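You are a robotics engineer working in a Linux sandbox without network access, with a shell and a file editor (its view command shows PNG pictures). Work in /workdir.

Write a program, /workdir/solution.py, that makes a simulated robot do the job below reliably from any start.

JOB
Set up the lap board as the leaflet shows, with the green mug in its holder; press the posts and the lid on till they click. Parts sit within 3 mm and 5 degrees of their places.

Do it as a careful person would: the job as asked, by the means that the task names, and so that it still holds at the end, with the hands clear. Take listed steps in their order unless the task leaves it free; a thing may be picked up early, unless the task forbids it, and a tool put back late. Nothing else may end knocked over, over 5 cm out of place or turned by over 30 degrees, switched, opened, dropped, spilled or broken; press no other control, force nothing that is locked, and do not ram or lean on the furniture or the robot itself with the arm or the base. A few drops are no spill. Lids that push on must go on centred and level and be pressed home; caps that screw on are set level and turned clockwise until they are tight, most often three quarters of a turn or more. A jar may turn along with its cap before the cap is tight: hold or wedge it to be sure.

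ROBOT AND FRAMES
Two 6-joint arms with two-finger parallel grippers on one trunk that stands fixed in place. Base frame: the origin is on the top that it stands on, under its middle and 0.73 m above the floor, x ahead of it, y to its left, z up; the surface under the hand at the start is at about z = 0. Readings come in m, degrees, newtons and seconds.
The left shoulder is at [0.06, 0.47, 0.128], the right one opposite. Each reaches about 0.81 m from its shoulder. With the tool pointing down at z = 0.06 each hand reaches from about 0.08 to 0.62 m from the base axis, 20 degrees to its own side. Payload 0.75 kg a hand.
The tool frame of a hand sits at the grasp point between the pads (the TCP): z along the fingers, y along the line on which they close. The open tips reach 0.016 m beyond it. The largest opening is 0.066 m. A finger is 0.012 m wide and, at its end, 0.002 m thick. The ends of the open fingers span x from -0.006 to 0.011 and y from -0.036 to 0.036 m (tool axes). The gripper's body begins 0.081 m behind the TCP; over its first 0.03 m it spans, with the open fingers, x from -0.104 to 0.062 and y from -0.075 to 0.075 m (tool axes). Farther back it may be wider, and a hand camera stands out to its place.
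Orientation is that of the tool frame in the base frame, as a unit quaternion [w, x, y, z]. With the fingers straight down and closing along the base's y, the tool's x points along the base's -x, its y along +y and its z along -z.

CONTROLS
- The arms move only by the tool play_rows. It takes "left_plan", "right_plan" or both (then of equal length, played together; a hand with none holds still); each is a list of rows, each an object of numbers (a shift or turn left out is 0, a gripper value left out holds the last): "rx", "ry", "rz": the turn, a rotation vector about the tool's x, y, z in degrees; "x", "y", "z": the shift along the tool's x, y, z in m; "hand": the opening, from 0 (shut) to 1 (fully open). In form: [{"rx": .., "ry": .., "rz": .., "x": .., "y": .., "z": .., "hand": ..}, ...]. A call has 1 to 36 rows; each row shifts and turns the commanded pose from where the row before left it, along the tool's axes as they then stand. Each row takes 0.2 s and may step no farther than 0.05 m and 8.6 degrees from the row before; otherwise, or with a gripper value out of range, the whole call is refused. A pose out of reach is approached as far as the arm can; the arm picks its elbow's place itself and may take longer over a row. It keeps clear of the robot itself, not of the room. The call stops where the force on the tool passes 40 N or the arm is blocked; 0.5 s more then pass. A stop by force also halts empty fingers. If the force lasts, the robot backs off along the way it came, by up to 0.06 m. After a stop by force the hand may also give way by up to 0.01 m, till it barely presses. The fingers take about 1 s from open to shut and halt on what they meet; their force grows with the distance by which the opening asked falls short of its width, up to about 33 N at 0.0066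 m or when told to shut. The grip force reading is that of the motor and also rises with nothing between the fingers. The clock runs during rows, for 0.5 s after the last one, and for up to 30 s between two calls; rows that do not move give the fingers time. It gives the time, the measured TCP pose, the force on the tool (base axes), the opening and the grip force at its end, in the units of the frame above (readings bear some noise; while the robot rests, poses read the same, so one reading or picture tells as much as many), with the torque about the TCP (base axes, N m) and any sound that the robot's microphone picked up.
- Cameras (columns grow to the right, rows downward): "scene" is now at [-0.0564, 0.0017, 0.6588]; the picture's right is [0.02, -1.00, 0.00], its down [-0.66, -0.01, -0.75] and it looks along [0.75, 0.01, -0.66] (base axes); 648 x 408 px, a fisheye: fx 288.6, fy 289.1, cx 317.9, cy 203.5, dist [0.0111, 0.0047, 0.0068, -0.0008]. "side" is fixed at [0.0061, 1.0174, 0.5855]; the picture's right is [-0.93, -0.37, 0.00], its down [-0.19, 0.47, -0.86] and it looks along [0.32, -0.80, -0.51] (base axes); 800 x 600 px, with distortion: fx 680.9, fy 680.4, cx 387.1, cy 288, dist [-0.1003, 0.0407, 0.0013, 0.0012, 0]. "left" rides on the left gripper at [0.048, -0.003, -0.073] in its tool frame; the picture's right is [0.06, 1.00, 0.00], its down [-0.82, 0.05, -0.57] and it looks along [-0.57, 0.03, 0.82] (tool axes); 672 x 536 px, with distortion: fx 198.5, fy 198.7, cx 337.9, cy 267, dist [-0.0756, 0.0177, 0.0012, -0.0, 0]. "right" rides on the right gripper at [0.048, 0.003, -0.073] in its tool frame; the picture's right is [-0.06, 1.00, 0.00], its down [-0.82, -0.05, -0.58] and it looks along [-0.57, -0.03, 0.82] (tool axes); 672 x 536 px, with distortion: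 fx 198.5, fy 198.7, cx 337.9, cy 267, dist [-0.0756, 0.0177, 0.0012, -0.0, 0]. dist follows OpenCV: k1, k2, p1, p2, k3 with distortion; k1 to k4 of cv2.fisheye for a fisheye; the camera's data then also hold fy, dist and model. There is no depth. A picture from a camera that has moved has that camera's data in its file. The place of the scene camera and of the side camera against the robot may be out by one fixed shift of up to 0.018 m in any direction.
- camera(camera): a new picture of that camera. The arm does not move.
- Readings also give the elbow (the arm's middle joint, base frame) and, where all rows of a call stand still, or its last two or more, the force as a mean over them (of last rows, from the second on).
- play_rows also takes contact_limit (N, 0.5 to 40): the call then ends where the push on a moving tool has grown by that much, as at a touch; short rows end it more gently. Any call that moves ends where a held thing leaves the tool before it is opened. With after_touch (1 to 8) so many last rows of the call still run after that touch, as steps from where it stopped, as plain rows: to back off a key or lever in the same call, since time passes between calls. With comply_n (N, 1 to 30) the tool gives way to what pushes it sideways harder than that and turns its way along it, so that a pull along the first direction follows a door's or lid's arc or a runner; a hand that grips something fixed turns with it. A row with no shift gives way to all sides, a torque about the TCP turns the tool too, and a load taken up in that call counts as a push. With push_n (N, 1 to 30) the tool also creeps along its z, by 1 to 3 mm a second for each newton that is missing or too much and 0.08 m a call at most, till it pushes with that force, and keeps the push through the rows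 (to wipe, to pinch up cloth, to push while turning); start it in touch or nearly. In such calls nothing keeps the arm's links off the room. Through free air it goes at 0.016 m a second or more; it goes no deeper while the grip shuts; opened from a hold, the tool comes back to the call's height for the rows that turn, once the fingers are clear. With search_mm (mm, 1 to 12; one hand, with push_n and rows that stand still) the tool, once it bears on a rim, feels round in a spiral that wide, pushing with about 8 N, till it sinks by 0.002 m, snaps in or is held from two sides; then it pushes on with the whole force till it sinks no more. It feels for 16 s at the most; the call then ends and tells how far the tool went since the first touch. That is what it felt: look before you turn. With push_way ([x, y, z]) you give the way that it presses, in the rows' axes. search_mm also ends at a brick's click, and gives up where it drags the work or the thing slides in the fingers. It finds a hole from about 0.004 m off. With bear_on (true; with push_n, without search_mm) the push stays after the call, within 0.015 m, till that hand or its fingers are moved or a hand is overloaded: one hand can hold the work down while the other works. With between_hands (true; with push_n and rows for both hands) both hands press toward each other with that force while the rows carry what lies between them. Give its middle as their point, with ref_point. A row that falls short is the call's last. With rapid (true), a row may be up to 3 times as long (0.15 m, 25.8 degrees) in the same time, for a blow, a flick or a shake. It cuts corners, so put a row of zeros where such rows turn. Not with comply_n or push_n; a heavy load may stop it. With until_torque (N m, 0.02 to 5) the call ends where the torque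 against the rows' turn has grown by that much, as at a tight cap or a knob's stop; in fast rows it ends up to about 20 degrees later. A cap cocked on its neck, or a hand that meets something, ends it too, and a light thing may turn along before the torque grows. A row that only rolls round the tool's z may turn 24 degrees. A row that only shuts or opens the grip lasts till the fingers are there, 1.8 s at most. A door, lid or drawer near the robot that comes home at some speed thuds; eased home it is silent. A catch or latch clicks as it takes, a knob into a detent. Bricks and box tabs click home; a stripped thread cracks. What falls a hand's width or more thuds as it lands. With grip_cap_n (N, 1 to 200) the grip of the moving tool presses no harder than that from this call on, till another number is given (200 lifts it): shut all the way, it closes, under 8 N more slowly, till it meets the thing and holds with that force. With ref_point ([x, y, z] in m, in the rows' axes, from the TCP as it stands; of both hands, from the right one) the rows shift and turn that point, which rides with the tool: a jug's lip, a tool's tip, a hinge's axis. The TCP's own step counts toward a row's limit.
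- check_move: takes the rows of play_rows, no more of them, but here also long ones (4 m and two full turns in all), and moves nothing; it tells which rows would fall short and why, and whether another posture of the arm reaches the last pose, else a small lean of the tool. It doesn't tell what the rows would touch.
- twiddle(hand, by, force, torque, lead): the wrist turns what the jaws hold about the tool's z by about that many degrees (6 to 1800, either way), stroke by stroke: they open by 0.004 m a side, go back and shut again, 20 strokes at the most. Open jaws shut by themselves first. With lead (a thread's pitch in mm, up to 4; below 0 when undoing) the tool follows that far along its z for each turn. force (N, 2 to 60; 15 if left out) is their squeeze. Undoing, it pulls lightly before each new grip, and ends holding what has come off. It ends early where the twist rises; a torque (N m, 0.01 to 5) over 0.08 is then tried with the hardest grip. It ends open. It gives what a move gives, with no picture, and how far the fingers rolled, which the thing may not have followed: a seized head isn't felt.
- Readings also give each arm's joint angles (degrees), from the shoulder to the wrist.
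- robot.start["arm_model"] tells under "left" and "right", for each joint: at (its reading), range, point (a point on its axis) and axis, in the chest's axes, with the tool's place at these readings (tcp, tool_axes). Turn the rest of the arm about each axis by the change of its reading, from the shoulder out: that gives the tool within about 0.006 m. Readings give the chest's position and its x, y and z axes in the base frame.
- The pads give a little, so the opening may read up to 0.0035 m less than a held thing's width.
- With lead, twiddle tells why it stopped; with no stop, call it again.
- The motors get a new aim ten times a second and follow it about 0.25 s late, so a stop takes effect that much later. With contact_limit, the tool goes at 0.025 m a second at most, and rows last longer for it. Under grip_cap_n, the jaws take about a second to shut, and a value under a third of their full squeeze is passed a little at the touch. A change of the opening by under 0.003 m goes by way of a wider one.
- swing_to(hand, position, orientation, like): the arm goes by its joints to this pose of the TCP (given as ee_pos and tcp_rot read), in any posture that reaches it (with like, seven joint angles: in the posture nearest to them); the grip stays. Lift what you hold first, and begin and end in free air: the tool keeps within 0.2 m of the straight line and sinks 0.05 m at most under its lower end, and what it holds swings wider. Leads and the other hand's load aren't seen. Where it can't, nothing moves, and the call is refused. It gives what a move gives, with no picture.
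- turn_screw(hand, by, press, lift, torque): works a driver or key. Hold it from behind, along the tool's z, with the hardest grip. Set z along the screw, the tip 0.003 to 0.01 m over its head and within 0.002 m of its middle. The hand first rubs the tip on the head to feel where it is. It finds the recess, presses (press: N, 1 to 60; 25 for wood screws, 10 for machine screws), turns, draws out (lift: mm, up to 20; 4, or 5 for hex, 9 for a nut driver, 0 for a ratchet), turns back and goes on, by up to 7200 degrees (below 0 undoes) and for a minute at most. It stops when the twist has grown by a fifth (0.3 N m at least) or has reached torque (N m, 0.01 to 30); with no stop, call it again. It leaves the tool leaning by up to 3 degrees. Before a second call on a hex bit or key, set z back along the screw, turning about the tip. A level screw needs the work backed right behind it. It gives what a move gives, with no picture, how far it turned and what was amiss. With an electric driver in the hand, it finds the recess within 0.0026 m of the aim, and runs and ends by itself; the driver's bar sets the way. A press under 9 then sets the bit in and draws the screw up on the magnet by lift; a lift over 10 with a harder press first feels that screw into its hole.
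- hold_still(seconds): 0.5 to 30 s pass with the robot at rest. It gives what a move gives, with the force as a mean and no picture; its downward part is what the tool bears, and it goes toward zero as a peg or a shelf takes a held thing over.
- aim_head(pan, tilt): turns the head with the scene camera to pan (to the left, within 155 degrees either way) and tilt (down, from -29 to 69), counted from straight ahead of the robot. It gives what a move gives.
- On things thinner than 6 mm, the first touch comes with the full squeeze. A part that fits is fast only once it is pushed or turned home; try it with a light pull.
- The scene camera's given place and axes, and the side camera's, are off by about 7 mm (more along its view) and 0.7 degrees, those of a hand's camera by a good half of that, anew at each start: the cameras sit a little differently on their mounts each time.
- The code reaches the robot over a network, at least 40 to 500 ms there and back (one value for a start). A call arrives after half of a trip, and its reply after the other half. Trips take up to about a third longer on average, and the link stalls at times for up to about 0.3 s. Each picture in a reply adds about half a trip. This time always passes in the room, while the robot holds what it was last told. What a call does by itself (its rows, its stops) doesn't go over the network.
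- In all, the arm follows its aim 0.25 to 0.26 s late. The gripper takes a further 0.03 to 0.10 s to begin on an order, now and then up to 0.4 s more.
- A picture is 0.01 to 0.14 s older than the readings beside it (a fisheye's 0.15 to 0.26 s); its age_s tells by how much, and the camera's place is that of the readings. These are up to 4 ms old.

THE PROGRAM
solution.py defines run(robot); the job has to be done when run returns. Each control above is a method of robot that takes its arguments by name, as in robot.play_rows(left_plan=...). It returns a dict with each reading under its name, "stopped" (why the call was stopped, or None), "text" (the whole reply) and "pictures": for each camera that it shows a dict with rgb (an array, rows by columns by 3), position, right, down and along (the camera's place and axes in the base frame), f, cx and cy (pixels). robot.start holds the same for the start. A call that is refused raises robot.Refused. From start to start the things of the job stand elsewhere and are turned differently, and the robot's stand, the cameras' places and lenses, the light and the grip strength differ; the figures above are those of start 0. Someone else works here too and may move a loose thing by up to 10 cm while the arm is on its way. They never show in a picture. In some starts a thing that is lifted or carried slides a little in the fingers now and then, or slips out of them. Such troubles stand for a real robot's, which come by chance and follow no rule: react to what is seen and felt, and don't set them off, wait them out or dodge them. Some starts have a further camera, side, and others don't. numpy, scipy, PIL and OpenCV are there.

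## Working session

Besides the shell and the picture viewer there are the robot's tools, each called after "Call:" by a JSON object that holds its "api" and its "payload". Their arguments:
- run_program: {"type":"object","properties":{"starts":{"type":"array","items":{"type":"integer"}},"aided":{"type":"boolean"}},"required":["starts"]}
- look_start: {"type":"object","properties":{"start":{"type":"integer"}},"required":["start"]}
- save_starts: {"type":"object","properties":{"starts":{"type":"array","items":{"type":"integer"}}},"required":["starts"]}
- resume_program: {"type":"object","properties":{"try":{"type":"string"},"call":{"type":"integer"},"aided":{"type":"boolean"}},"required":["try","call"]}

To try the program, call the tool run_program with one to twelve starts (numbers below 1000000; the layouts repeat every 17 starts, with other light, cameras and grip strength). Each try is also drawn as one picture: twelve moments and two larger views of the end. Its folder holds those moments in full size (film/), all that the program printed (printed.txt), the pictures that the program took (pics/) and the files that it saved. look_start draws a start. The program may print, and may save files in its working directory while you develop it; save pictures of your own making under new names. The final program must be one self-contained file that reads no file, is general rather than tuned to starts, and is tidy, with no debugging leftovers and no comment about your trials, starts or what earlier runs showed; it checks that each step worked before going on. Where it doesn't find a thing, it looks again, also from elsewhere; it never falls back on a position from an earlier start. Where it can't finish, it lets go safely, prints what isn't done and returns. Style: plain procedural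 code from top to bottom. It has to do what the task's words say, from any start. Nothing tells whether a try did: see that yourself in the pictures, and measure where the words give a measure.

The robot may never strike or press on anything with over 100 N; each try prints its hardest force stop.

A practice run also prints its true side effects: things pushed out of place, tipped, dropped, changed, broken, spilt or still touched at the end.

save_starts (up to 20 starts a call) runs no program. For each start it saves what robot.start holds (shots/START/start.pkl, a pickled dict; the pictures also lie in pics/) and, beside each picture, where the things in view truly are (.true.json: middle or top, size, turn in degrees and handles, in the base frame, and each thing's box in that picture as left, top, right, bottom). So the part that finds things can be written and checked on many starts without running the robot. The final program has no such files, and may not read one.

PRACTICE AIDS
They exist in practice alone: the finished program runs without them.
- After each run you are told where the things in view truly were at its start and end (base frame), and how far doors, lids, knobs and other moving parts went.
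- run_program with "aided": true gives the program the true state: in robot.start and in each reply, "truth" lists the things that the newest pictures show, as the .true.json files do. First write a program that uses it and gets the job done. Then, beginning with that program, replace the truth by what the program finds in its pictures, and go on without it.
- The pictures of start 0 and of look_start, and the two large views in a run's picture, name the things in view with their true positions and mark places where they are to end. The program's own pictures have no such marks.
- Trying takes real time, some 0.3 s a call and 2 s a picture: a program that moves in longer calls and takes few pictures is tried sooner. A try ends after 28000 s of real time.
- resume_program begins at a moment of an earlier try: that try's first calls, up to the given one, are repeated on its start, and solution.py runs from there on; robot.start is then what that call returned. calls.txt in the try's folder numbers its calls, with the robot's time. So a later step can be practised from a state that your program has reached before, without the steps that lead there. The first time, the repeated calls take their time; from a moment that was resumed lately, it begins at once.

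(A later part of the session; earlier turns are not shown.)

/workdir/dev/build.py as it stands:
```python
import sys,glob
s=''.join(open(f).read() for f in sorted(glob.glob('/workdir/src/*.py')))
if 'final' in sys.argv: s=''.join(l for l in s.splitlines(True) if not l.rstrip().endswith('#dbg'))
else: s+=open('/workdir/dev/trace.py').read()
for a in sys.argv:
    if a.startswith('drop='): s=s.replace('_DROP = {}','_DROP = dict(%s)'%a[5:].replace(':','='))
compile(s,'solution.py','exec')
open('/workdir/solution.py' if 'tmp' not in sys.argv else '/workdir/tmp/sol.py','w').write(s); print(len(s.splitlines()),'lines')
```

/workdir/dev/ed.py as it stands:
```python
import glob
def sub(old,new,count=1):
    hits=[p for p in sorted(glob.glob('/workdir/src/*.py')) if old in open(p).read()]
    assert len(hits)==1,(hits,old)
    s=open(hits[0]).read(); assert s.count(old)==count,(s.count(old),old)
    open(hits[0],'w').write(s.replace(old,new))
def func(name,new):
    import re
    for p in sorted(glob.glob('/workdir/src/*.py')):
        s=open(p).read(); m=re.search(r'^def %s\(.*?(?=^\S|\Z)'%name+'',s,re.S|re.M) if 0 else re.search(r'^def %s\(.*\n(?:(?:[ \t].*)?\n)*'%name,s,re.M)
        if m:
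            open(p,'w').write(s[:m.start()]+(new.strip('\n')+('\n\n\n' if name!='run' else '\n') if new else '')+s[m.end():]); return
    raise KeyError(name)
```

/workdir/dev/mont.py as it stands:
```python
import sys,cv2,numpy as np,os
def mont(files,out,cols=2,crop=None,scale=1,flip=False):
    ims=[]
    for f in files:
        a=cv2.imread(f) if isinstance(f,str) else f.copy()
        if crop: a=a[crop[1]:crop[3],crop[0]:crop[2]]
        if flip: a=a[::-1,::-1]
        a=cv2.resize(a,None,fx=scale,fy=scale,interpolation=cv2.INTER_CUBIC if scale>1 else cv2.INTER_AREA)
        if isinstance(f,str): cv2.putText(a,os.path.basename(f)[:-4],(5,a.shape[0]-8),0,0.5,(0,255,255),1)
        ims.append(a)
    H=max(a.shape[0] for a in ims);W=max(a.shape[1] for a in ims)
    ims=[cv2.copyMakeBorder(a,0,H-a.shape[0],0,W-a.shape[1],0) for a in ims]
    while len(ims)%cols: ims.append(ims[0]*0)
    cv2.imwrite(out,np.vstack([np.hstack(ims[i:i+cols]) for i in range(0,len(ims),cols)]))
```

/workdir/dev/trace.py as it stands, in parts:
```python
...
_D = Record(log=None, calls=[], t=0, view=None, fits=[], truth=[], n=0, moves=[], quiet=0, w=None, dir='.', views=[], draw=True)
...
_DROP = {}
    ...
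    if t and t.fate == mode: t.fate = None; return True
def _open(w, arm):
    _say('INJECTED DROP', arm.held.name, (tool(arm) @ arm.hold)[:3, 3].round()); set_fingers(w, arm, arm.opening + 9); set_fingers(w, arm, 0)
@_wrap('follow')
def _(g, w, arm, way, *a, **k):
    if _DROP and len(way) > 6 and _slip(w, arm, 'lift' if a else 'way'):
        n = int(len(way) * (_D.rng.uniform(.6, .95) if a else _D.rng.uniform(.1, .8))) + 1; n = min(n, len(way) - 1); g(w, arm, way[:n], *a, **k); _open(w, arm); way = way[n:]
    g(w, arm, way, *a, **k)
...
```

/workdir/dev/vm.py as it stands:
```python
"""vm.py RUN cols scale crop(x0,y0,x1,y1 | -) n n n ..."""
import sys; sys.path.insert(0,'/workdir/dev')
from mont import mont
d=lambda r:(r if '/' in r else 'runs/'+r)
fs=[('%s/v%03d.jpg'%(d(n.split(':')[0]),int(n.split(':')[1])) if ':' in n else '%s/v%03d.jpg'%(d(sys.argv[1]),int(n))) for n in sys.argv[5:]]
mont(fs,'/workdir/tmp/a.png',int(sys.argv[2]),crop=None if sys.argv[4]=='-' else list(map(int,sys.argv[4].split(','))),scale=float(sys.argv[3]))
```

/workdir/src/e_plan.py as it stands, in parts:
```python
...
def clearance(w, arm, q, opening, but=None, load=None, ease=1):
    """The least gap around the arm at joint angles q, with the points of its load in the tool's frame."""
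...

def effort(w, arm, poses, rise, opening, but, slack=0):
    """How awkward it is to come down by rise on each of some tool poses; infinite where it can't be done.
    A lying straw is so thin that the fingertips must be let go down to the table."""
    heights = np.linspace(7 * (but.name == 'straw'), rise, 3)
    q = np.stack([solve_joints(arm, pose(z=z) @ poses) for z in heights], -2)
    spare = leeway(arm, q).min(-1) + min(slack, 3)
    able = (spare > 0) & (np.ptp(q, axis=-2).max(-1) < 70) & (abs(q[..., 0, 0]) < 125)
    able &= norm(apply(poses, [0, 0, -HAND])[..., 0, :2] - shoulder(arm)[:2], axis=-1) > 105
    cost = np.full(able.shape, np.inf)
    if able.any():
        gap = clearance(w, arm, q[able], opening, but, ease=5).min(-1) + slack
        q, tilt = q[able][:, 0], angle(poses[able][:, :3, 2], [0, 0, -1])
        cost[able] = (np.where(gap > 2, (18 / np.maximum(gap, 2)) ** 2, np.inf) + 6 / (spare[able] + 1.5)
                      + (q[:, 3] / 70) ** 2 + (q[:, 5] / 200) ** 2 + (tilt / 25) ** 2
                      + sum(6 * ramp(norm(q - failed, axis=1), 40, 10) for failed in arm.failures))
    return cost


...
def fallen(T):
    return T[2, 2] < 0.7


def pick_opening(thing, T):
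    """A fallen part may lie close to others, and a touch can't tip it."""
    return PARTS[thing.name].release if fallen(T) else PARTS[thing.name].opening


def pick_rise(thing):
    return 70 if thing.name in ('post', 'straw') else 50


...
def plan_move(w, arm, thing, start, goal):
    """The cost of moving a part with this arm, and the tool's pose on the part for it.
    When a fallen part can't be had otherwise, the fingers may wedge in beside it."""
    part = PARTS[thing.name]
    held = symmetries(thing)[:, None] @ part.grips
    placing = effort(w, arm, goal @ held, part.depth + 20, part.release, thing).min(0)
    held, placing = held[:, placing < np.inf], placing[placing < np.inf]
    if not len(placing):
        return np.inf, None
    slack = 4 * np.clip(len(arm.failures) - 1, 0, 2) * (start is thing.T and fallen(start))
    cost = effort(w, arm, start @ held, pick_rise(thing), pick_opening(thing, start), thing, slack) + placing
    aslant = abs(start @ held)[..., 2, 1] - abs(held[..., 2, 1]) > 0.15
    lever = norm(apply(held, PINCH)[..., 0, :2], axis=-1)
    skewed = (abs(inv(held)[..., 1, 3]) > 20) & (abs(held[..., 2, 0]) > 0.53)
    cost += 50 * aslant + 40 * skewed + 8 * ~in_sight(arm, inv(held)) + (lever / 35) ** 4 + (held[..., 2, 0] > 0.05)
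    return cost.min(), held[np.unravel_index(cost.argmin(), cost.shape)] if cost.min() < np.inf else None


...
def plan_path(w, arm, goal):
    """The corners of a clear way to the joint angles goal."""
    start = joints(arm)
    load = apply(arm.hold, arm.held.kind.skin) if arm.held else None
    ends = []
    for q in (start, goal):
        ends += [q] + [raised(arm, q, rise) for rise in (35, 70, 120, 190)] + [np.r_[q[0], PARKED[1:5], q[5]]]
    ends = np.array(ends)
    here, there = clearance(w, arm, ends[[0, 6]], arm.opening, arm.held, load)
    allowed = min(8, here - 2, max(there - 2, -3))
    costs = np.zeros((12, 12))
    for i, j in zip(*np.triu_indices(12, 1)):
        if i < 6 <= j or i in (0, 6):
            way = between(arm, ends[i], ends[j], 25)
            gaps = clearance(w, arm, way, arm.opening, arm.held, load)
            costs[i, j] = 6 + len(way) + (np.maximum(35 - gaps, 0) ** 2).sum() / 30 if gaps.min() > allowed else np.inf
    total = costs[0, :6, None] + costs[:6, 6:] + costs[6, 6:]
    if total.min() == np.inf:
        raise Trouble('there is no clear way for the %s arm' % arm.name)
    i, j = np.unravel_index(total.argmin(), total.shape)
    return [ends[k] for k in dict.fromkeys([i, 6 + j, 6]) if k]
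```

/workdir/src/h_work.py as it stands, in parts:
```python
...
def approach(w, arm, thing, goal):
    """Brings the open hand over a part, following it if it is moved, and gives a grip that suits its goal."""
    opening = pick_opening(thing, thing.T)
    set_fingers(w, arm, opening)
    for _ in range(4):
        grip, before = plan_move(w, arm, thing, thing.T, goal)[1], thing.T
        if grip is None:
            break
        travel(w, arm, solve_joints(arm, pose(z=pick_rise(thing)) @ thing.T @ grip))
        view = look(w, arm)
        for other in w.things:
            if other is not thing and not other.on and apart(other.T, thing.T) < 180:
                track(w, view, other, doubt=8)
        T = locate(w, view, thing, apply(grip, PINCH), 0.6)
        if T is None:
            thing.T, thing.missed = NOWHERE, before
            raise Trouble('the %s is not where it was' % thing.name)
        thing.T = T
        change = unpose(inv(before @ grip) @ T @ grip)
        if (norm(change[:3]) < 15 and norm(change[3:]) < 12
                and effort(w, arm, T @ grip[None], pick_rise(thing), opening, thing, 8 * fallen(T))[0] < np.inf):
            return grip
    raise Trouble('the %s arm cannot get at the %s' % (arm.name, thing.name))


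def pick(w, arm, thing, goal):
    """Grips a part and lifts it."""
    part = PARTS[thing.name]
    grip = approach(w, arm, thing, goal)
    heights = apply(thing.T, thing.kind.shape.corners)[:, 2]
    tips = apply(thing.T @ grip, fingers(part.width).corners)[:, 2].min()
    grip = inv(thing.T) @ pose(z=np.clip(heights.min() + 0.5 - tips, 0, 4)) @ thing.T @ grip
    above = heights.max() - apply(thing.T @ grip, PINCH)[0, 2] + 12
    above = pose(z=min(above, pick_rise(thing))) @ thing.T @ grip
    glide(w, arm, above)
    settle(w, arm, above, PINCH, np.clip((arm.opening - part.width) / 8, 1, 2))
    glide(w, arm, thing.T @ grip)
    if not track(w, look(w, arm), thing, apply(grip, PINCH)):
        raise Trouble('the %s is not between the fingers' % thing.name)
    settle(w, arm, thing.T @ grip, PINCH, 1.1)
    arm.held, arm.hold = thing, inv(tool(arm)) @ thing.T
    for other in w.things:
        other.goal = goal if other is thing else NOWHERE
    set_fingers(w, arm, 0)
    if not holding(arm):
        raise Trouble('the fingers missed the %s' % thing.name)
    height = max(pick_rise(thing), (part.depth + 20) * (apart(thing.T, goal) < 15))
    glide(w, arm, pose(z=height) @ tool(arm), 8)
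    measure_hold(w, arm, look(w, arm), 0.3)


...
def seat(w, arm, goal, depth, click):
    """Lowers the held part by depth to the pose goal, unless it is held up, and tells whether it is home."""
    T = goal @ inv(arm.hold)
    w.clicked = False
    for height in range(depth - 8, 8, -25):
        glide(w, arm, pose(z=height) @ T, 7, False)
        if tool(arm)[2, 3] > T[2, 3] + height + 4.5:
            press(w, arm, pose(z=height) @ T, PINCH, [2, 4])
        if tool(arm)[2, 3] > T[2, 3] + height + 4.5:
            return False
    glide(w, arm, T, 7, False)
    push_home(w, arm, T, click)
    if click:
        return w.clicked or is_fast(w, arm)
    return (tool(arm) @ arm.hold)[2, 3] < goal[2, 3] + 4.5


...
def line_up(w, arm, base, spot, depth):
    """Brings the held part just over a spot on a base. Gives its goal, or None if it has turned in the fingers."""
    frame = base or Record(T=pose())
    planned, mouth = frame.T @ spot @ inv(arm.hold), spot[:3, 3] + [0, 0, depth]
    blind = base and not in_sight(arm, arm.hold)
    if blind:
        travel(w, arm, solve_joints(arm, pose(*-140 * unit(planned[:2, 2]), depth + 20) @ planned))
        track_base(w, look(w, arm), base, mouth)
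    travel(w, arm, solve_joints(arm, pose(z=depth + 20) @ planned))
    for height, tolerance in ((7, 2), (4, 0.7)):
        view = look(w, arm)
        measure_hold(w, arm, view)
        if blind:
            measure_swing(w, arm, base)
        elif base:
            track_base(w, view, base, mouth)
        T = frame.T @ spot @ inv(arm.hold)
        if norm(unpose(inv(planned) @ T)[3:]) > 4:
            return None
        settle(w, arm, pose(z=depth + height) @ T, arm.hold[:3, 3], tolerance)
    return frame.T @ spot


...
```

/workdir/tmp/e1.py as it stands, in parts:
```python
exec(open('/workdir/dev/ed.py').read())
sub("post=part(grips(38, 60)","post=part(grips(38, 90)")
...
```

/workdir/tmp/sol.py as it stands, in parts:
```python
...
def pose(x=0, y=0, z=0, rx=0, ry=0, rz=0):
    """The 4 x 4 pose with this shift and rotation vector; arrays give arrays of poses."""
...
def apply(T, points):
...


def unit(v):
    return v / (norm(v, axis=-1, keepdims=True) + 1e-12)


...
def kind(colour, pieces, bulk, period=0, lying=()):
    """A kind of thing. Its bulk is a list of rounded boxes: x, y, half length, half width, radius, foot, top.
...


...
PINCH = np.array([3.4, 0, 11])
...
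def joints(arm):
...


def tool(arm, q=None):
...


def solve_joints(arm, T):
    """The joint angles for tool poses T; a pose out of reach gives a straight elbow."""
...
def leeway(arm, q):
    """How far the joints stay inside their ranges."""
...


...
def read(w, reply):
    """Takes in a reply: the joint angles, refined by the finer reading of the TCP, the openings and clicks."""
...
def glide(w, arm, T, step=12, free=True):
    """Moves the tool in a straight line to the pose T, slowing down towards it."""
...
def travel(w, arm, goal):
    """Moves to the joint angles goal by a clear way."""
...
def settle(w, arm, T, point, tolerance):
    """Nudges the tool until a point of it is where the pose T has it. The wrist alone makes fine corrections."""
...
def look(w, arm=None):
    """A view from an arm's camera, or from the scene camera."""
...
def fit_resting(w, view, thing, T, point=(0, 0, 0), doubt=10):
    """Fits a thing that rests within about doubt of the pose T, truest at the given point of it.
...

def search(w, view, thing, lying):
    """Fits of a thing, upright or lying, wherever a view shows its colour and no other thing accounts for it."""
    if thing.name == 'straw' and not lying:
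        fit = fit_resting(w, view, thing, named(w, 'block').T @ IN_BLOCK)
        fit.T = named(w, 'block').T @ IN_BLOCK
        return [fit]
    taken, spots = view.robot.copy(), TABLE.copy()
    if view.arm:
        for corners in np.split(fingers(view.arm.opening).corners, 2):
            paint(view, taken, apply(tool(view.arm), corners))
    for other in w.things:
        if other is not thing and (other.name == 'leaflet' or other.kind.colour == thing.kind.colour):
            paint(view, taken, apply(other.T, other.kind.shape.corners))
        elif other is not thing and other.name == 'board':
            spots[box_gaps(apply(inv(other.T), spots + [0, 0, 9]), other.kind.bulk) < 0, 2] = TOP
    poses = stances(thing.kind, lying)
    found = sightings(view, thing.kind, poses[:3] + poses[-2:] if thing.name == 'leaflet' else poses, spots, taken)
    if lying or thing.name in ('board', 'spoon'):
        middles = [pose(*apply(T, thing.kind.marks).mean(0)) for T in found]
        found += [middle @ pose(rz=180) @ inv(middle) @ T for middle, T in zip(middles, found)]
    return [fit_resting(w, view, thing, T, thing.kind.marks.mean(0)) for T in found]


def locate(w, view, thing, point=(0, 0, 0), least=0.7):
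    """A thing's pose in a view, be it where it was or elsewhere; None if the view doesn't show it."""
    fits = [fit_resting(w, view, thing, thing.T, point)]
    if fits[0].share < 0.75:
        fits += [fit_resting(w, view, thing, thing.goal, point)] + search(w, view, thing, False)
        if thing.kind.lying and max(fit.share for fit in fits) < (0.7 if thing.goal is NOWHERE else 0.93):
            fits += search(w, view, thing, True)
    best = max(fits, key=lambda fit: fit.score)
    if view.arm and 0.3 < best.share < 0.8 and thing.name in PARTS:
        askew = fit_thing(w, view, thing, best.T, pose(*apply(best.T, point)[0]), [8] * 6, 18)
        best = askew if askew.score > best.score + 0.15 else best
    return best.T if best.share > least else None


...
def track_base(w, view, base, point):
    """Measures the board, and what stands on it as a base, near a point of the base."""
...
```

```bash
cd /workdir && export OMP_NUM_THREADS=1 OPENBLAS_NUM_THREADS=1 && python - <<'EOF'
exec(open('/workdir/dev/ed.py').read())
sub('''def search(w, view, thing, lying):''','''def end_for_end(thing, T):
    """The pose T turned half round the middle of the thing's main colour, which looks much the same."""
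    middle = pose(*apply(T, (thing.kind.marks.min(0) + thing.kind.marks.max(0)) / 2)[0])
    return middle @ pose(rz=180) @ inv(middle) @ T


def search(w, view, thing, lying):''')
sub('''        middles = [pose(*apply(T, thing.kind.marks).mean(0)) for T in found]
        found += [middle @ pose(rz=180) @ inv(middle) @ T for middle, T in zip(middles, found)]
''','''        found += [end_for_end(thing, T) for T in found]
''')
sub('''    fits = [fit_resting(w, view, thing, thing.T, point)]
    if fits[0].share < 0.75:
''','''    fits = [fit_resting(w, view, thing, thing.T, point)]
    if thing.name == 'post' and fallen(thing.T):
        fits.append(fit_resting(w, view, thing, end_for_end(thing, fits[0].T), point))
    if fits[0].share < 0.75:
''')
sub("    return (tool(arm) @ arm.hold)[2, 3] < goal[2, 3] + 4.5","    return (tool(arm) @ arm.hold)[2, 3] < goal[2, 3] + max(4.5, depth / 8)")
sub('''    if blind:
        travel(w, arm, solve_joints(arm, pose(*-140 * unit(planned[:2, 2]), depth + 20) @ planned))
        track_base(w, look(w, arm), base, mouth)
''','''    back = solve_joints(arm, pose(*-140 * unit(planned[:2, 2]), depth + 20) @ planned)
    if blind and leeway(arm, back) > 0 and clearance(w, arm, back, arm.opening, arm.held, load_of(arm)) > 10:
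        travel(w, arm, back)
        track_base(w, look(w, arm), base, mouth)
''')
sub('''def effort(''','''def load_of(arm):
    return apply(arm.hold, arm.held.kind.skin) if arm.held else None


def effort(''')
sub('''    start = joints(arm)
    load = apply(arm.hold, arm.held.kind.skin) if arm.held else None
''','''    start, load = joints(arm), load_of(arm)
''')
EOF
grep -A14 "PLACE right lid" runs/011_start39/log.txt | cut -c1-170; python dev/build.py drop=post:0.5,all:1
```

```text
[344 536] PLACE right lid
[345 544]     move r 35 at [219.   45.6 365.5] miss [-1.  -1.8 -4. ] [ 0.03 -0.11  0.29 -0.47  0.73  0.06] F [-0.6  0.4 -1.3] open 6.7
[347 545] LOOK right v347
[347 545]   fit board share 0.00 n 0 moved [ 0.  0.  0.  0.  0. -0.] ERR [-2.6  4.   1. ] yaw 0.5 tilt 0.0/0 z [0.0, 0.028]
[347 545]   fit lid share 0.79 n 62 moved [-0.3 -0.8  0.6 -0.  -0.1  0.2] ERR [-2.2  3.4  0.1] yaw 0.0 tilt 0.1/0 z [0.147, 0.178]
[348 549]     move r 11 at [242.3 184.  370.3] miss [ 0.2 -1.7  0.8] [ 0.11 -0.72  1.16 -0.63 -0.59  0.22] F [0.3 1.2 2.4] open 6.7
[350 550] LOOK right v350
[350 550]   fit straw share 0.97 n 112 moved [ 0.2  0.2 -0.  -0.  -2.3 -0.1] ERR [-2.8  4.9 -0.8] yaw 0.0 tilt 2.5/1 z [0.199, 0.389]
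[350 550] MEASURE_SWING right lid
[352 552] LOOK scene v352
[352 552]   fit lid share 1.00 n 69 moved [ 0.9 -1.5  0.2 -0.   0.   0. ] ERR [-1.1  4.8 -0.3] yaw 0.0 tilt 0.0/0 z [0.147, 0.178]
[352 552]   fit straw share 1.00 n 59 moved [-0.1  0.   0.2  0.   1.5 -0. ] ERR [-2.1  3.2  0.2] yaw 0.0 tilt 1.0/1 z [0.198, 0.388]
[353 553]     move r 2 at [241.3 186.4 356. ] miss [-0.9  0.4 -2.1] [ 0.05 -0.03  0.36  0.18 -0.12 -0.36] F [0.5 1.5 1.7] open 6.7
[353 553]    settle 1 miss [-0.4  0.  -0.8] [-0.5 -0.1  0.2] bias [-0.21 -0.27  0.65 -0.   -0.31  0.03]
[355 554] LOOK right v355
1504 lines
```

Call:
{"api": "run_program", "payload": {"starts": [51,35,36,37], "aided": true}}

```text
start 51: the program ran to its end; ended at 842 s after 488 calls; force stops 5, the hardest at 43 N; side effects: none; picture: runs/012_start51/film.png
truly, at the start (base frame, m): lap board middle [0.297, 0.054, 0.014], turned -179.0 degrees; holder ring middle [0.47, 0.519, 0.008], turned 31.0 degrees; grip pad middle [0.502, -0.334, 0.006], turned -47.0 degrees; trial mug middle [0.403, -0.169, 0.063], turned 132.0 degrees; long straw middle [0.344, -0.337, 0.1], turned -92.0 degrees; scoop bowl middle [0.277, 0.293, 0.023], turned -2.0 degrees; pill cup middle [0.498, 0.39, 0.019], turned -41.0 degrees; thick-handled spoon middle [0.227, -0.207, 0.013], turned 178.0 degrees; holder post middle [0.193, 0.39, 0.04], turned 113.0 degrees; holder post middle [0.202, 0.21, 0.04], turned 85.0 degrees; holder post middle [0.389, 0.313, 0.04], turned 128.0 degrees; mug lid middle [0.158, -0.304, 0.016], turned -70.0 degrees; leaflet middle [0.604, 0.074, 0.133], turned -90.0 degrees; straw block middle [0.344, -0.337, 0.023], turned -92.0 degrees
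truly, at the end (base frame, m): lap board middle [0.3, 0.09, 0.014], turned 179.0 degrees; holder ring middle [0.212, 0.085, 0.084], turned -61.0 degrees; grip pad middle [0.203, 0.079, 0.024], turned 45.0 degrees; trial mug middle [0.311, -0.051, 0.037], turned 97.0 degrees; long straw middle [0.344, -0.337, 0.1], turned -92.0 degrees; scoop bowl middle [0.277, 0.293, 0.023], turned -2.0 degrees; pill cup middle [0.498, 0.39, 0.019], turned -41.0 degrees; thick-handled spoon middle [0.227, -0.207, 0.013], turned 178.0 degrees; holder post middle [0.153, 0.11, 0.058], turned 121.0 degrees; holder post middle [0.252, 0.108, 0.058], turned 65.0 degrees; holder post middle [0.201, 0.023, 0.058], turned -2.0 degrees; mug lid middle [0.158, -0.304, 0.016], turned -70.0 degrees; straw block middle [0.344, -0.337, 0.023], turned -92.0 degrees; cutlery grip middle [0.35, -0.726, 0.054], turned -99.0 degrees
Trouble: the pad is not in the fingers as it should be
Trouble: the post is not in the fingers as it should be
Trouble: the post is not in the fingers as it should be
Trouble: the ring is not in the fingers as it should be
Trouble: the mug is not in the fingers as it should be
Trouble: stopped in row 5 (right hand): the force on the tool passed its limit at 43 N (the readings are from after the stop); the commanded pose is now the measured one
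Trouble: stopped in row 5 (right hand): the force on the tool passed its limit at 43 N (the readings are from after the stop); the commanded pose is now the measured one
Trouble: the mug is not between the fingers
Trouble: the left hand does not get to its place
Trouble: the left hand does not get to its place
Trouble: stopped in row 5 (right hand): the force on the tool passed its limit at 43 N (the readings are from after the stop); the commanded pose is now the measured one
Trouble: stopped in row 5 (right hand): the force on the tool passed its limit at 42 N (the readings are from after the stop); the commanded pose is now the measured one
Trouble: the left hand does not get to its place
Trouble: the left hand does not get to its place
Trouble: stopped in row 6 (right hand): the force on the tool passed its limit at 40 N (the readings are from after the stop); the commanded pose is now the measured one
Not done: mug, lid, straw, cup, bowl, spoon

start 35: the program ran to its end; ended at 799 s after 512 calls; force stops 0; side effects: none; picture: runs/012_start35/film.png
truly, at the start (base frame, m): lap board middle [0.289, -0.006, 0.014], turned -85.0 degrees; holder ring middle [0.341, 0.441, 0.008], turned 51.0 degrees; grip pad middle [0.293, -0.282, 0.006], turned -92.0 degrees; trial mug middle [0.416, -0.438, 0.063], turned -29.0 degrees; long straw middle [0.288, -0.465, 0.1], turned -112.0 degrees; scoop bowl middle [0.34, 0.262, 0.023], turned -93.0 degrees; pill cup middle [0.508, 0.265, 0.019], turned 146.0 degrees; thick-handled spoon middle [0.525, -0.285, 0.013], turned -170.0 degrees; holder post middle [0.185, 0.32, 0.04], turned 89.0 degrees; holder post middle [0.088, 0.242, 0.04], turned -92.0 degrees; holder post middle [0.128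, 0.363, 0.04], turned -15.0 degrees; mug lid middle [0.055, -0.277, 0.016], turned 1.0 degrees; leaflet middle [0.559, -0.021, 0.133], turned -88.0 degrees; straw block middle [0.288, -0.465, 0.023], turned -112.0 degrees
truly, at the end (base frame, m): lap board middle [0.288, -0.006, 0.014], turned -85.0 degrees; holder ring middle [0.306, -0.113, 0.084], turned 155.0 degrees; grip pad middle [0.309, -0.103, 0.024], turned -36.0 degrees; trial mug middle [0.469, -0.385, 0.037], turned -141.0 degrees; long straw middle [0.288, -0.465, 0.1], turned -112.0 degrees; scoop bowl middle [0.34, 0.262, 0.023], turned -93.0 degrees; pill cup middle [0.508, 0.265, 0.019], turned 146.0 degrees; thick-handled spoon middle [0.545, -0.278, 0.013], turned -176.0 degrees; holder post middle [0.366, -0.097, 0.058], turned -155.0 degrees; holder post middle [0.286, -0.154, 0.058], turned 10.0 degrees; holder post middle [0.277, -0.056, 0.058], turned 80.0 degrees; mug lid middle [0.055, -0.277, 0.016], turned 1.0 degrees; straw block middle [0.288, -0.465, 0.023], turned -112.0 degrees
Trouble: the pad is not in the fingers as it should be
Trouble: the post is not in the fingers as it should be
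Trouble: the post is not in the fingers as it should be
Trouble: the ring is not in the fingers as it should be
Trouble: the mug is not in the fingers as it should be
Trouble: the mug is not between the fingers
Trouble: the mug is not between the fingers
Trouble: the mug is not between the fingers
Trouble: the mug is not between the fingers
Trouble: the mug is not between the fingers
Trouble: the fingers missed the mug
Trouble: the mug is not between the fingers
Trouble: the mug is not between the fingers
Trouble: the mug is not between the fingers
Trouble: the mug is not between the fingers
Not done: mug, lid, straw, cup, bowl, spoon

start 36: the program ran to its end; ended at 852 s after 459 calls; force stops 0; side effects: none; picture: runs/012_start36/film.png
truly, at the start (base frame, m): lap board middle [0.242, 0.023, 0.014], turned -179.0 degrees; holder ring middle [0.45, 0.428, 0.008], turned 148.0 degrees; grip pad middle [0.431, -0.478, 0.006], turned -167.0 degrees; trial mug middle [0.185, -0.314, 0.063], turned 86.0 degrees; long straw middle [0.419, -0.339, 0.1], turned -118.0 degrees; scoop bowl middle [0.326, 0.26, 0.023], turned -92.0 degrees; pill cup middle [0.134, 0.354, 0.019], turned -80.0 degrees; thick-handled spoon middle [0.228, -0.183, 0.013], turned 0.0 degrees; holder post middle [0.414, 0.199, 0.04], turned 76.0 degrees; holder post middle [0.152, 0.164, 0.04], turned -8.0 degrees; holder post middle [0.56, 0.304, 0.04], turned -129.0 degrees; mug lid middle [0.304, -0.287, 0.016], turned -106.0 degrees; leaflet middle [0.547, 0.057, 0.133], turned -90.0 degrees; straw block middle [0.419, -0.339, 0.023], turned -118.0 degrees
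truly, at the end (base frame, m): lap board middle [0.242, 0.023, 0.014], turned -179.0 degrees; holder ring middle [0.154, 0.013, 0.084], turned -59.0 degrees; grip pad middle [0.146, 0.008, 0.024], turned -65.0 degrees; trial mug middle [0.217, -0.322, 0.036], turned 109.0 degrees; long straw middle [0.419, -0.339, 0.1], turned -118.0 degrees; scoop bowl middle [0.326, 0.26, 0.023], turned -92.0 degrees; pill cup middle [0.134, 0.354, 0.019], turned -80.0 degrees; thick-handled spoon middle [0.228, -0.183, 0.013], turned 0.0 degrees; holder post middle [0.193, 0.038, 0.058], turned 1.0 degrees; holder post middle [0.146, -0.048, 0.058], turned -7.0 degrees; holder post middle [0.095, 0.036, 0.058], turned 122.0 degrees; mug lid middle [0.301, -0.26, 0.016], turned -106.0 degrees; straw block middle [0.419, -0.339, 0.023], turned -118.0 degrees
Trouble: the pad is not in the fingers as it should be
Trouble: the post is not in the fingers as it should be
Trouble: the ring is not in the fingers as it should be
Trouble: the mug is not in the fingers as it should be
Trouble: the mug is not between the fingers
Trouble: the right hand does not get to its place
Trouble: the mug is not between the fingers
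Trouble: the mug is not between the fingers
Trouble: the mug is not between the fingers
Trouble: the mug is not between the fingers
Trouble: the mug is not between the fingers
Trouble: the mug is not between the fingers
Trouble: the mug is not between the fingers
Trouble: the mug is not between the fingers
Not done: mug, lid, straw, cup, bowl, spoon

start 37: the program ran to its end; ended at 872 s after 679 calls; force stops 0; side effects: none; picture: runs/012_start37/film.png
truly, at the start (base frame, m): lap board middle [0.324, 0.078, 0.014], turned -89.0 degrees; holder ring middle [0.082, 0.263, 0.008], turned 109.0 degrees; grip pad middle [0.146, -0.08, 0.006], turned 172.0 degrees; trial mug middle [0.393, -0.366, 0.063], turned -106.0 degrees; long straw middle [0.231, -0.228, 0.1], turned -53.0 degrees; scoop bowl middle [0.364, 0.369, 0.023], turned -4.0 degrees; pill cup middle [0.313, 0.539, 0.019], turned -144.0 degrees; thick-handled spoon middle [0.354, -0.146, 0.013], turned 3.0 degrees; holder post middle [0.227, 0.343, 0.04], turned 122.0 degrees; holder post middle [0.573, 0.358, 0.04], turned 43.0 degrees; holder post middle [0.231, 0.393, 0.04], turned -81.0 degrees; mug lid middle [0.101, -0.321, 0.016], turned 50.0 degrees; straw block middle [0.231, -0.228, 0.023], turned -53.0 degrees; leaflet middle [0.569, -0.033, 0.133], turned -92.0 degrees
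truly, at the end (base frame, m): lap board middle [0.324, 0.078, 0.014], turned -89.0 degrees; holder ring middle [0.332, -0.011, 0.084], turned 31.0 degrees; grip pad middle [0.337, -0.019, 0.024], turned -177.0 degrees; trial mug middle [0.338, -0.021, 0.092], turned -66.0 degrees; long straw middle [0.337, -0.021, 0.128], turned -23.0 degrees; scoop bowl middle [0.356, 0.179, 0.041], turned -46.0 degrees; pill cup middle [0.394, 0.081, 0.037], turned -76.0 degrees; thick-handled spoon middle [0.25, 0.136, 0.031], turned -89.0 degrees; holder post middle [0.394, -0.019, 0.058], turned 173.0 degrees; holder post middle [0.31, -0.07, 0.058], turned 15.0 degrees; holder post middle [0.308, 0.029, 0.058], turned -120.0 degrees; mug lid middle [0.338, -0.021, 0.163], turned 91.0 degrees; cutlery grip middle [0.35, -0.726, 0.054], turned -99.0 degrees; straw block middle [0.232, -0.229, 0.023], turned -53.0 degrees
Trouble: the pad is not in the fingers as it should be
Trouble: the post is not in the fingers as it should be
Trouble: the ring is not in the fingers as it should be
Trouble: the mug is not in the fingers as it should be
Trouble: the lid is not in the fingers as it should be
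Trouble: the straw is not in the fingers as it should be
Trouble: the cup is not in the fingers as it should be
Trouble: the bowl is not in the fingers as it should be
Trouble: the spoon is not in the fingers as it should be
The lap board is set up.
```

```bash
cd /workdir && export OMP_NUM_THREADS=1; for r in 51 35 36 37; do echo == $r; grep -E "INJECTED|search .*share (0.[7-9]|1)|RELAY" runs/012_start$r/log.txt | awk -F'[][ ]' '$2>=52' | cut -c1-150 | head -22; done; n=$(grep -n "TROUBLE pick the mug is not between" runs/012_start35/log.txt | head -1 | cut -d: -f1); sed -n "$((n-16)),${n}p" runs/012_start35/log.txt | cut -c1-180
```

```text
== 51
[65 125] INJECTED DROP pad [ 503. -337.   44.]
[77 142]   search pad (False,) share 1.00 [ 504. -339.    0.    0.    0.    0.] n 36 ERR [ 2.1 -5.3 -0.5] yaw 0.0 tilt 0.0/0 z [0.0, 0.011] 0.1s
[120 210] INJECTED DROP post [391. 312.  58.]
[132 226]   search post (False,) share 0.99 [390. 313.   0.   0.   0.   0.] n 29 ERR [ 1.6 -0.8 -0.5] yaw 0.0 tilt 0.0/0 z [0.0, 0.079] 0.1s
[143 246] INJECTED DROP post [203. 210.  64.]
[155 264]   search post (False,) share 1.00 [203. 211.   0.   0.   0.   0.] n 29 ERR [ 2.1 -0.3 -0.5] yaw 0.0 tilt 0.0/0 z [0.0, 0.079] 0.1s
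[263 430] INJECTED DROP ring [479. 507.  40.]
[275 447]   search ring (False,) share 0.94 [477. 516.   0.   0.   0.  32.] n 107 ERR [3.9 0.6 0. ] yaw 0.6 tilt 0.0/0 z [0.0, 0.016] 0.2s
[321 518] INJECTED DROP mug [ 404. -173.   43.]
[333 535]   search mug (True,) share 0.97 [ 351.  -88.   31.  121.    3. -130.] n 103 ERR [ 1.  -3.4 -0.8] yaw 0.0 tilt 85.6/86 z [-0.021, 0.094] 0.6s
== 35
[62 111] INJECTED DROP pad [ 291. -284.   43.]
[74 127]   search pad (False,) share 1.00 [ 290. -286.    0.    0.    0.    0.] n 44 ERR [-3.2 -4.1 -0.5] yaw 0.0 tilt 0.0/0 z [0.0, 0.011] 0.1s
[123 193] INJECTED DROP post [ 88. 242.  70.]
[135 209]   search post (False,) share 1.00 [ 86. 243.   0.   0.   0.   0.] n 29 ERR [-2.   0.7 -0.5] yaw 0.0 tilt 0.0/0 z [0.0, 0.079] 0.0s
[286 441] INJECTED DROP ring [352. 432.  48.]
[298 456]   search ring (False,) share 0.90 [350. 429.   0.   0.   0.  52.] n 126 ERR [0.7 0.9 0. ] yaw -0.4 tilt 0.0/0 z [0.0, 0.016] 0.2s
[349 529] INJECTED DROP mug [ 412. -442.   48.]
[361 543]   search mug (True,) share 0.98 [ 397. -421.   31.  -85.   51.   92.] n 88 ERR [-6.2 -2.3 -0.8] yaw 0.0 tilt 85.6/86 z [-0.023, 0.096] 0.5s
[453 699]   search mug (True,) share 0.94 [ 490. -404.   31.  -92.   45.   99.] n 81 ERR [-4.8 -3.6  0.2] yaw 0.0 tilt 85.6/86 z [-0.024, 0.096] 0.5s
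== 36
[61 113] INJECTED DROP pad [ 431. -477.   47.]
[73 129]   search pad (False,) share 1.00 [ 429. -481.    0.    0.    0.    0.] n 35 ERR [-0.6 -3.5 -0.5] yaw 0.0 tilt 0.0/0 z [0.0, 0.011] 0.1s
[148 242] INJECTED DROP post [412. 201.  61.]
[160 258]   search post (False,) share 1.00 [414. 201.   0.   0.   0.   0.] n 28 ERR [ 0.3  0.9 -0.5] yaw 0.0 tilt 0.0/0 z [0.0, 0.079] 0.1s
[238 374] INJECTED DROP ring [454. 438.  41.]
[250 389]   search ring (False,) share 0.89 [456. 436.  -0.   0.   0.  28.] n 116 ERR [ 3.2 21.6  0. ] yaw -0.2 tilt 0.0/0 z [0.0, 0.016] 0.2s
[294 457] INJECTED DROP mug [ 185. -316.   44.]
[306 473]   search mug (True,) share 0.94 [ 219. -334.   31.   17.   84.  -18.] n 89 ERR [ 0.2 -2.7 -0.8] yaw 0.0 tilt 85.6/86 z [-0.02, 0.093] 0.5s
[320 495] RELAY mug
[324 535]   search mug (True,) share 0.72 [ 211. -340.   31.    2.   86.   -2.] n 171 ERR [ 0.3 -0.  -0.8] yaw 0.0 tilt 85.6/86 z [-0.021, 0.094] 1.0s
[345 572] RELAY mug
[349 612]   search mug (True,) share 0.70 [ 206. -343.   31.   -6.   85.    7.] n 130 ERR [-0.6  1.1  0.2] yaw 0.0 tilt 85.6/86 z [-0.017, 0.09] 0.9s
[363 650] RELAY mug
== 37
[61 105] INJECTED DROP pad [146. -81.  41.]
[73 121]   search pad (False,) share 1.00 [143. -80.   0.   0.   0.   0.] n 53 ERR [-3.5  0.6 -0.5] yaw 0.0 tilt 0.0/0 z [0.0, 0.011] 0.1s
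[125 183] INJECTED DROP post [572. 360.  59.]
[137 198]   search post (False,) share 0.98 [575. 352.   0.   0.   0.   0.] n 26 ERR [ 5.   3.  -0.5] yaw 0.0 tilt 0.0/0 z [0.0, 0.079] 0.1s
[255 349] INJECTED DROP ring [ 92. 267.  39.]
[267 363]   search ring (False,) share 0.99 [ 86. 266.   0.   0.   0. 108.] n 158 ERR [-2.   1.5  0. ] yaw -0.7 tilt 0.0/0 z [0.0, 0.016] 0.2s
[315 423] INJECTED DROP mug [ 394. -367.   47.]
[327 436]   search mug (False,) share 0.93 [ 383. -362.    0.    0.    0.    0.] n 87 ERR [-6.3  1.2 -0.5] yaw 0.0 tilt 0.0/0 z [0.0, 0.125] 0.1s
[380 498] INJECTED DROP lid [ 103. -322.   45.]
[392 513]   search lid (False,) share 1.00 [  88. -316.    0.    0.    0.    0.] n 85 ERR [-3.7  1.1 -0.5] yaw 0.0 tilt 0.0/0 z [0.0, 0.031] 0.2s
[438 572] INJECTED DROP straw [ 231. -229.   71.]
[450 585]   search straw (False,) share 0.95 [ 231. -227.    5.    0.    0.   37.] n 59 ERR [ 0.4  1.8 -0. ] yaw 0.0 tilt 0.0/0 z [0.005, 0.195] 0.0s
[505 654] INJECTED DROP cup [315. 541.  49.]
[517 668]   search cup (False,) share 1.00 [318. 544.   0.   0.   0.   0.] n 32 ERR [2.6 5.4 0. ] yaw 0.0 tilt 0.0/0 z [0.0, 0.038] 0.1s
[521 674]   search cup (False,) share 0.97 [293. 456.   0.   0.   0.   0.] n 100 ERR [0.4 0.5 0. ] yaw 0.0 tilt 0.0/0 z [0.0, 0.038] 0.1s
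[564 725] INJECTED DROP bowl [361. 369.  46.]
[576 738]   search bowl (False,) share 1.00 [370. 380.   0.   0.   0.   0.] n 77 ERR [ 2.9  3.6 -0.2] yaw 0.0 tilt 0.0/0 z [0.0, 0.046] 0.1s
[622 794] INJECTED DROP spoon [ 309. -148.   44.]
[634 811]   search spoon (False,) share 1.00 [ 309. -149.    0.    0.    0.    2.] n 65 ERR [-2.3 -0.5 -1. ] yaw -0.9 tilt 0.0/0 z [0.0, 0.025] 0.5s
[361 543]   fit post share 0.94 n 16 moved [ 0.7 -0.5 -0.1  0.  -0.   0.7] ERR [-1.7 -2.9 -0.6] yaw 0.0 tilt 0.0/0 z [0.018, 0.097]
[361 543] PICK right mug
[361 543] APPROACH right mug
[362 546]    fingers (21,) -> 21.0 0.0
[362 546]    plan right mug cost 10.9 tilt -30 [ -7.  38. 110.]
[363 550]     move r 17 at [ 308.5 -341.9   95.4] miss [-3.3  1.2 -1.2] [ 0.33  0.26 -0.2   0.8   0.43 -0.01] F [-0.4 -0.7  0.8] open 21.0
[365 552] LOOK right v365
[365 552]   fit block share 0.95 n 130 moved [ 2.9 -1.6 -0.6 -0.  -0.1  0.5] ERR [-4.  -4.1 -1.1] yaw 0.5 tilt 0.1/0 z [0.0, 0.045]
[365 552]   fit straw share 0.95 n 56 moved [ 2.8 -1.7 -0.   0.   0.1  0.3] ERR [-3.9 -4.3 -0. ] yaw 0.0 tilt 0.1/0 z [0.005, 0.195]
[365 552]   fit mug share 0.87 n 183 moved [ 3.4 -0.9  0.5 -0.1 -0.1  0.8] ERR [-2.5 -2.4 -0.1] yaw 0.0 tilt 85.8/86 z [-0.023, 0.096]
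[366 553]     move r 2 at [ 313.5 -342.7   92.6] miss [-1.8  1.2 -1.3] [ 0.29  0.07  0.05  0.33 -0.08  0.12] F [0.  1.1 0.4] open 21.0
[367 554]     move r 2 at [ 313.8 -343.4   92.8] miss [-0.8 -0.2 -1.1] [-0.07 -0.02  0.08  0.31 -0.19 -0.1 ] F [-0.5 -1.   0.3] open 21.0
[367 554]    settle 1 miss [-1.4  0.5 -1.1] [0.  0.1 0.1] bias [ 0.45  0.13 -0.19  0.45  0.14 -0.02]
[368 556]     move r 5 at [ 314.6 -346.4   45.8] miss [-0.7 -2.4 -0.8] [-0.17  0.1   0.27  0.    0.06  0.05] F [-0.2  0.2  0.9] open 21.0
[370 557] LOOK right v370
[370 557]   fit mug share 0.28 n 130 moved [ 5.4 -1.1  2.2  0.  -0.2  3.8] ERR [-11.8   0.3   1.6] yaw 0.0 tilt 85.7/86 z [-0.016, 0.09]
[370 557] TROUBLE pick the mug is not between the fingers
```

```bash
cd /workdir && python dev/vm.py 012_start35 2 0.5 - 365 370 >/dev/null; cp tmp/a.png tmp/b.png;  python dev/vm.py 012_start36 2 0.5 - 324 349; python -c "
import cv2,numpy as np
cv2.imwrite('tmp/a.png',np.vstack([cv2.imread('tmp/b.png'),cv2.imread('tmp/a.png')]))"
```

```text
(no output)
```

View /workdir/tmp/a.png

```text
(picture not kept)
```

```bash
cd /workdir && export OMP_NUM_THREADS=1 OPENBLAS_NUM_THREADS=1 && python - <<'EOF'
exec(open('/workdir/dev/ed.py').read())
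sub('''def pick_rise(thing):''','''def way_in(thing, T):
    """The pose of a part, drawn out to where the hand comes down for it: before the mouth of a fallen mug."""
    return T @ pose(z=30) if thing.name == 'mug' and fallen(T) else T


def pick_rise(thing):''')
sub('''    cost = effort(w, arm, start @ held, pick_rise(thing), pick_opening(thing, start), thing, slack) + placing
''','''    cost = placing + np.maximum(*[effort(w, arm, T @ held, pick_rise(thing), pick_opening(thing, start), thing, slack)
                                  for T in (start, way_in(thing, start))])
''')
sub("solve_joints(arm, pose(z=pick_rise(thing)) @ thing.T @ grip))","solve_joints(arm, pose(z=pick_rise(thing)) @ way_in(thing, thing.T) @ grip))")
sub('''    above = heights.max() - apply(thing.T @ grip, PINCH)[0, 2] + 12
    above = pose(z=min(above, pick_rise(thing))) @ thing.T @ grip
    glide(w, arm, above)
    settle(w, arm, above, PINCH,''','''    above = min(heights.max() - apply(thing.T @ grip, PINCH)[0, 2] + 12, pick_rise(thing))
    ready = way_in(thing, thing.T)
    ready = pose(z=above * (ready is thing.T)) @ ready @ grip
    glide(w, arm, ready)
    settle(w, arm, ready, PINCH,''')
s=open('dev/trace.py').read()
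s=s.replace("def _open(w, arm):\n","""def _open(w, arm):
    a = _D.rng.uniform(0, 7); P = pose(*apply(tool(arm), PINCH)[0]); k = _DROP.get('tilt', 0) * dict(cup=2.2, straw=.7).get(arm.held.name, 1)
    for a in a + np.arange(7) * bool(k):
        T = pose(z=15) @ P @ pose(rx=k * np.cos(a), ry=k * np.sin(a)) @ inv(P) @ tool(arm); q = solve_joints(arm, T)
        if k and leeway(arm, q) > 0 and clearance(w, arm, q, arm.opening, arm.held) > 10: travel(w, arm, q); break
""")
open('dev/trace.py','w').write(s)
EOF
python dev/build.py drop=post:0.5,mug:0.6,straw:1,cup:1,tilt:22
```

```text
1515 lines
```

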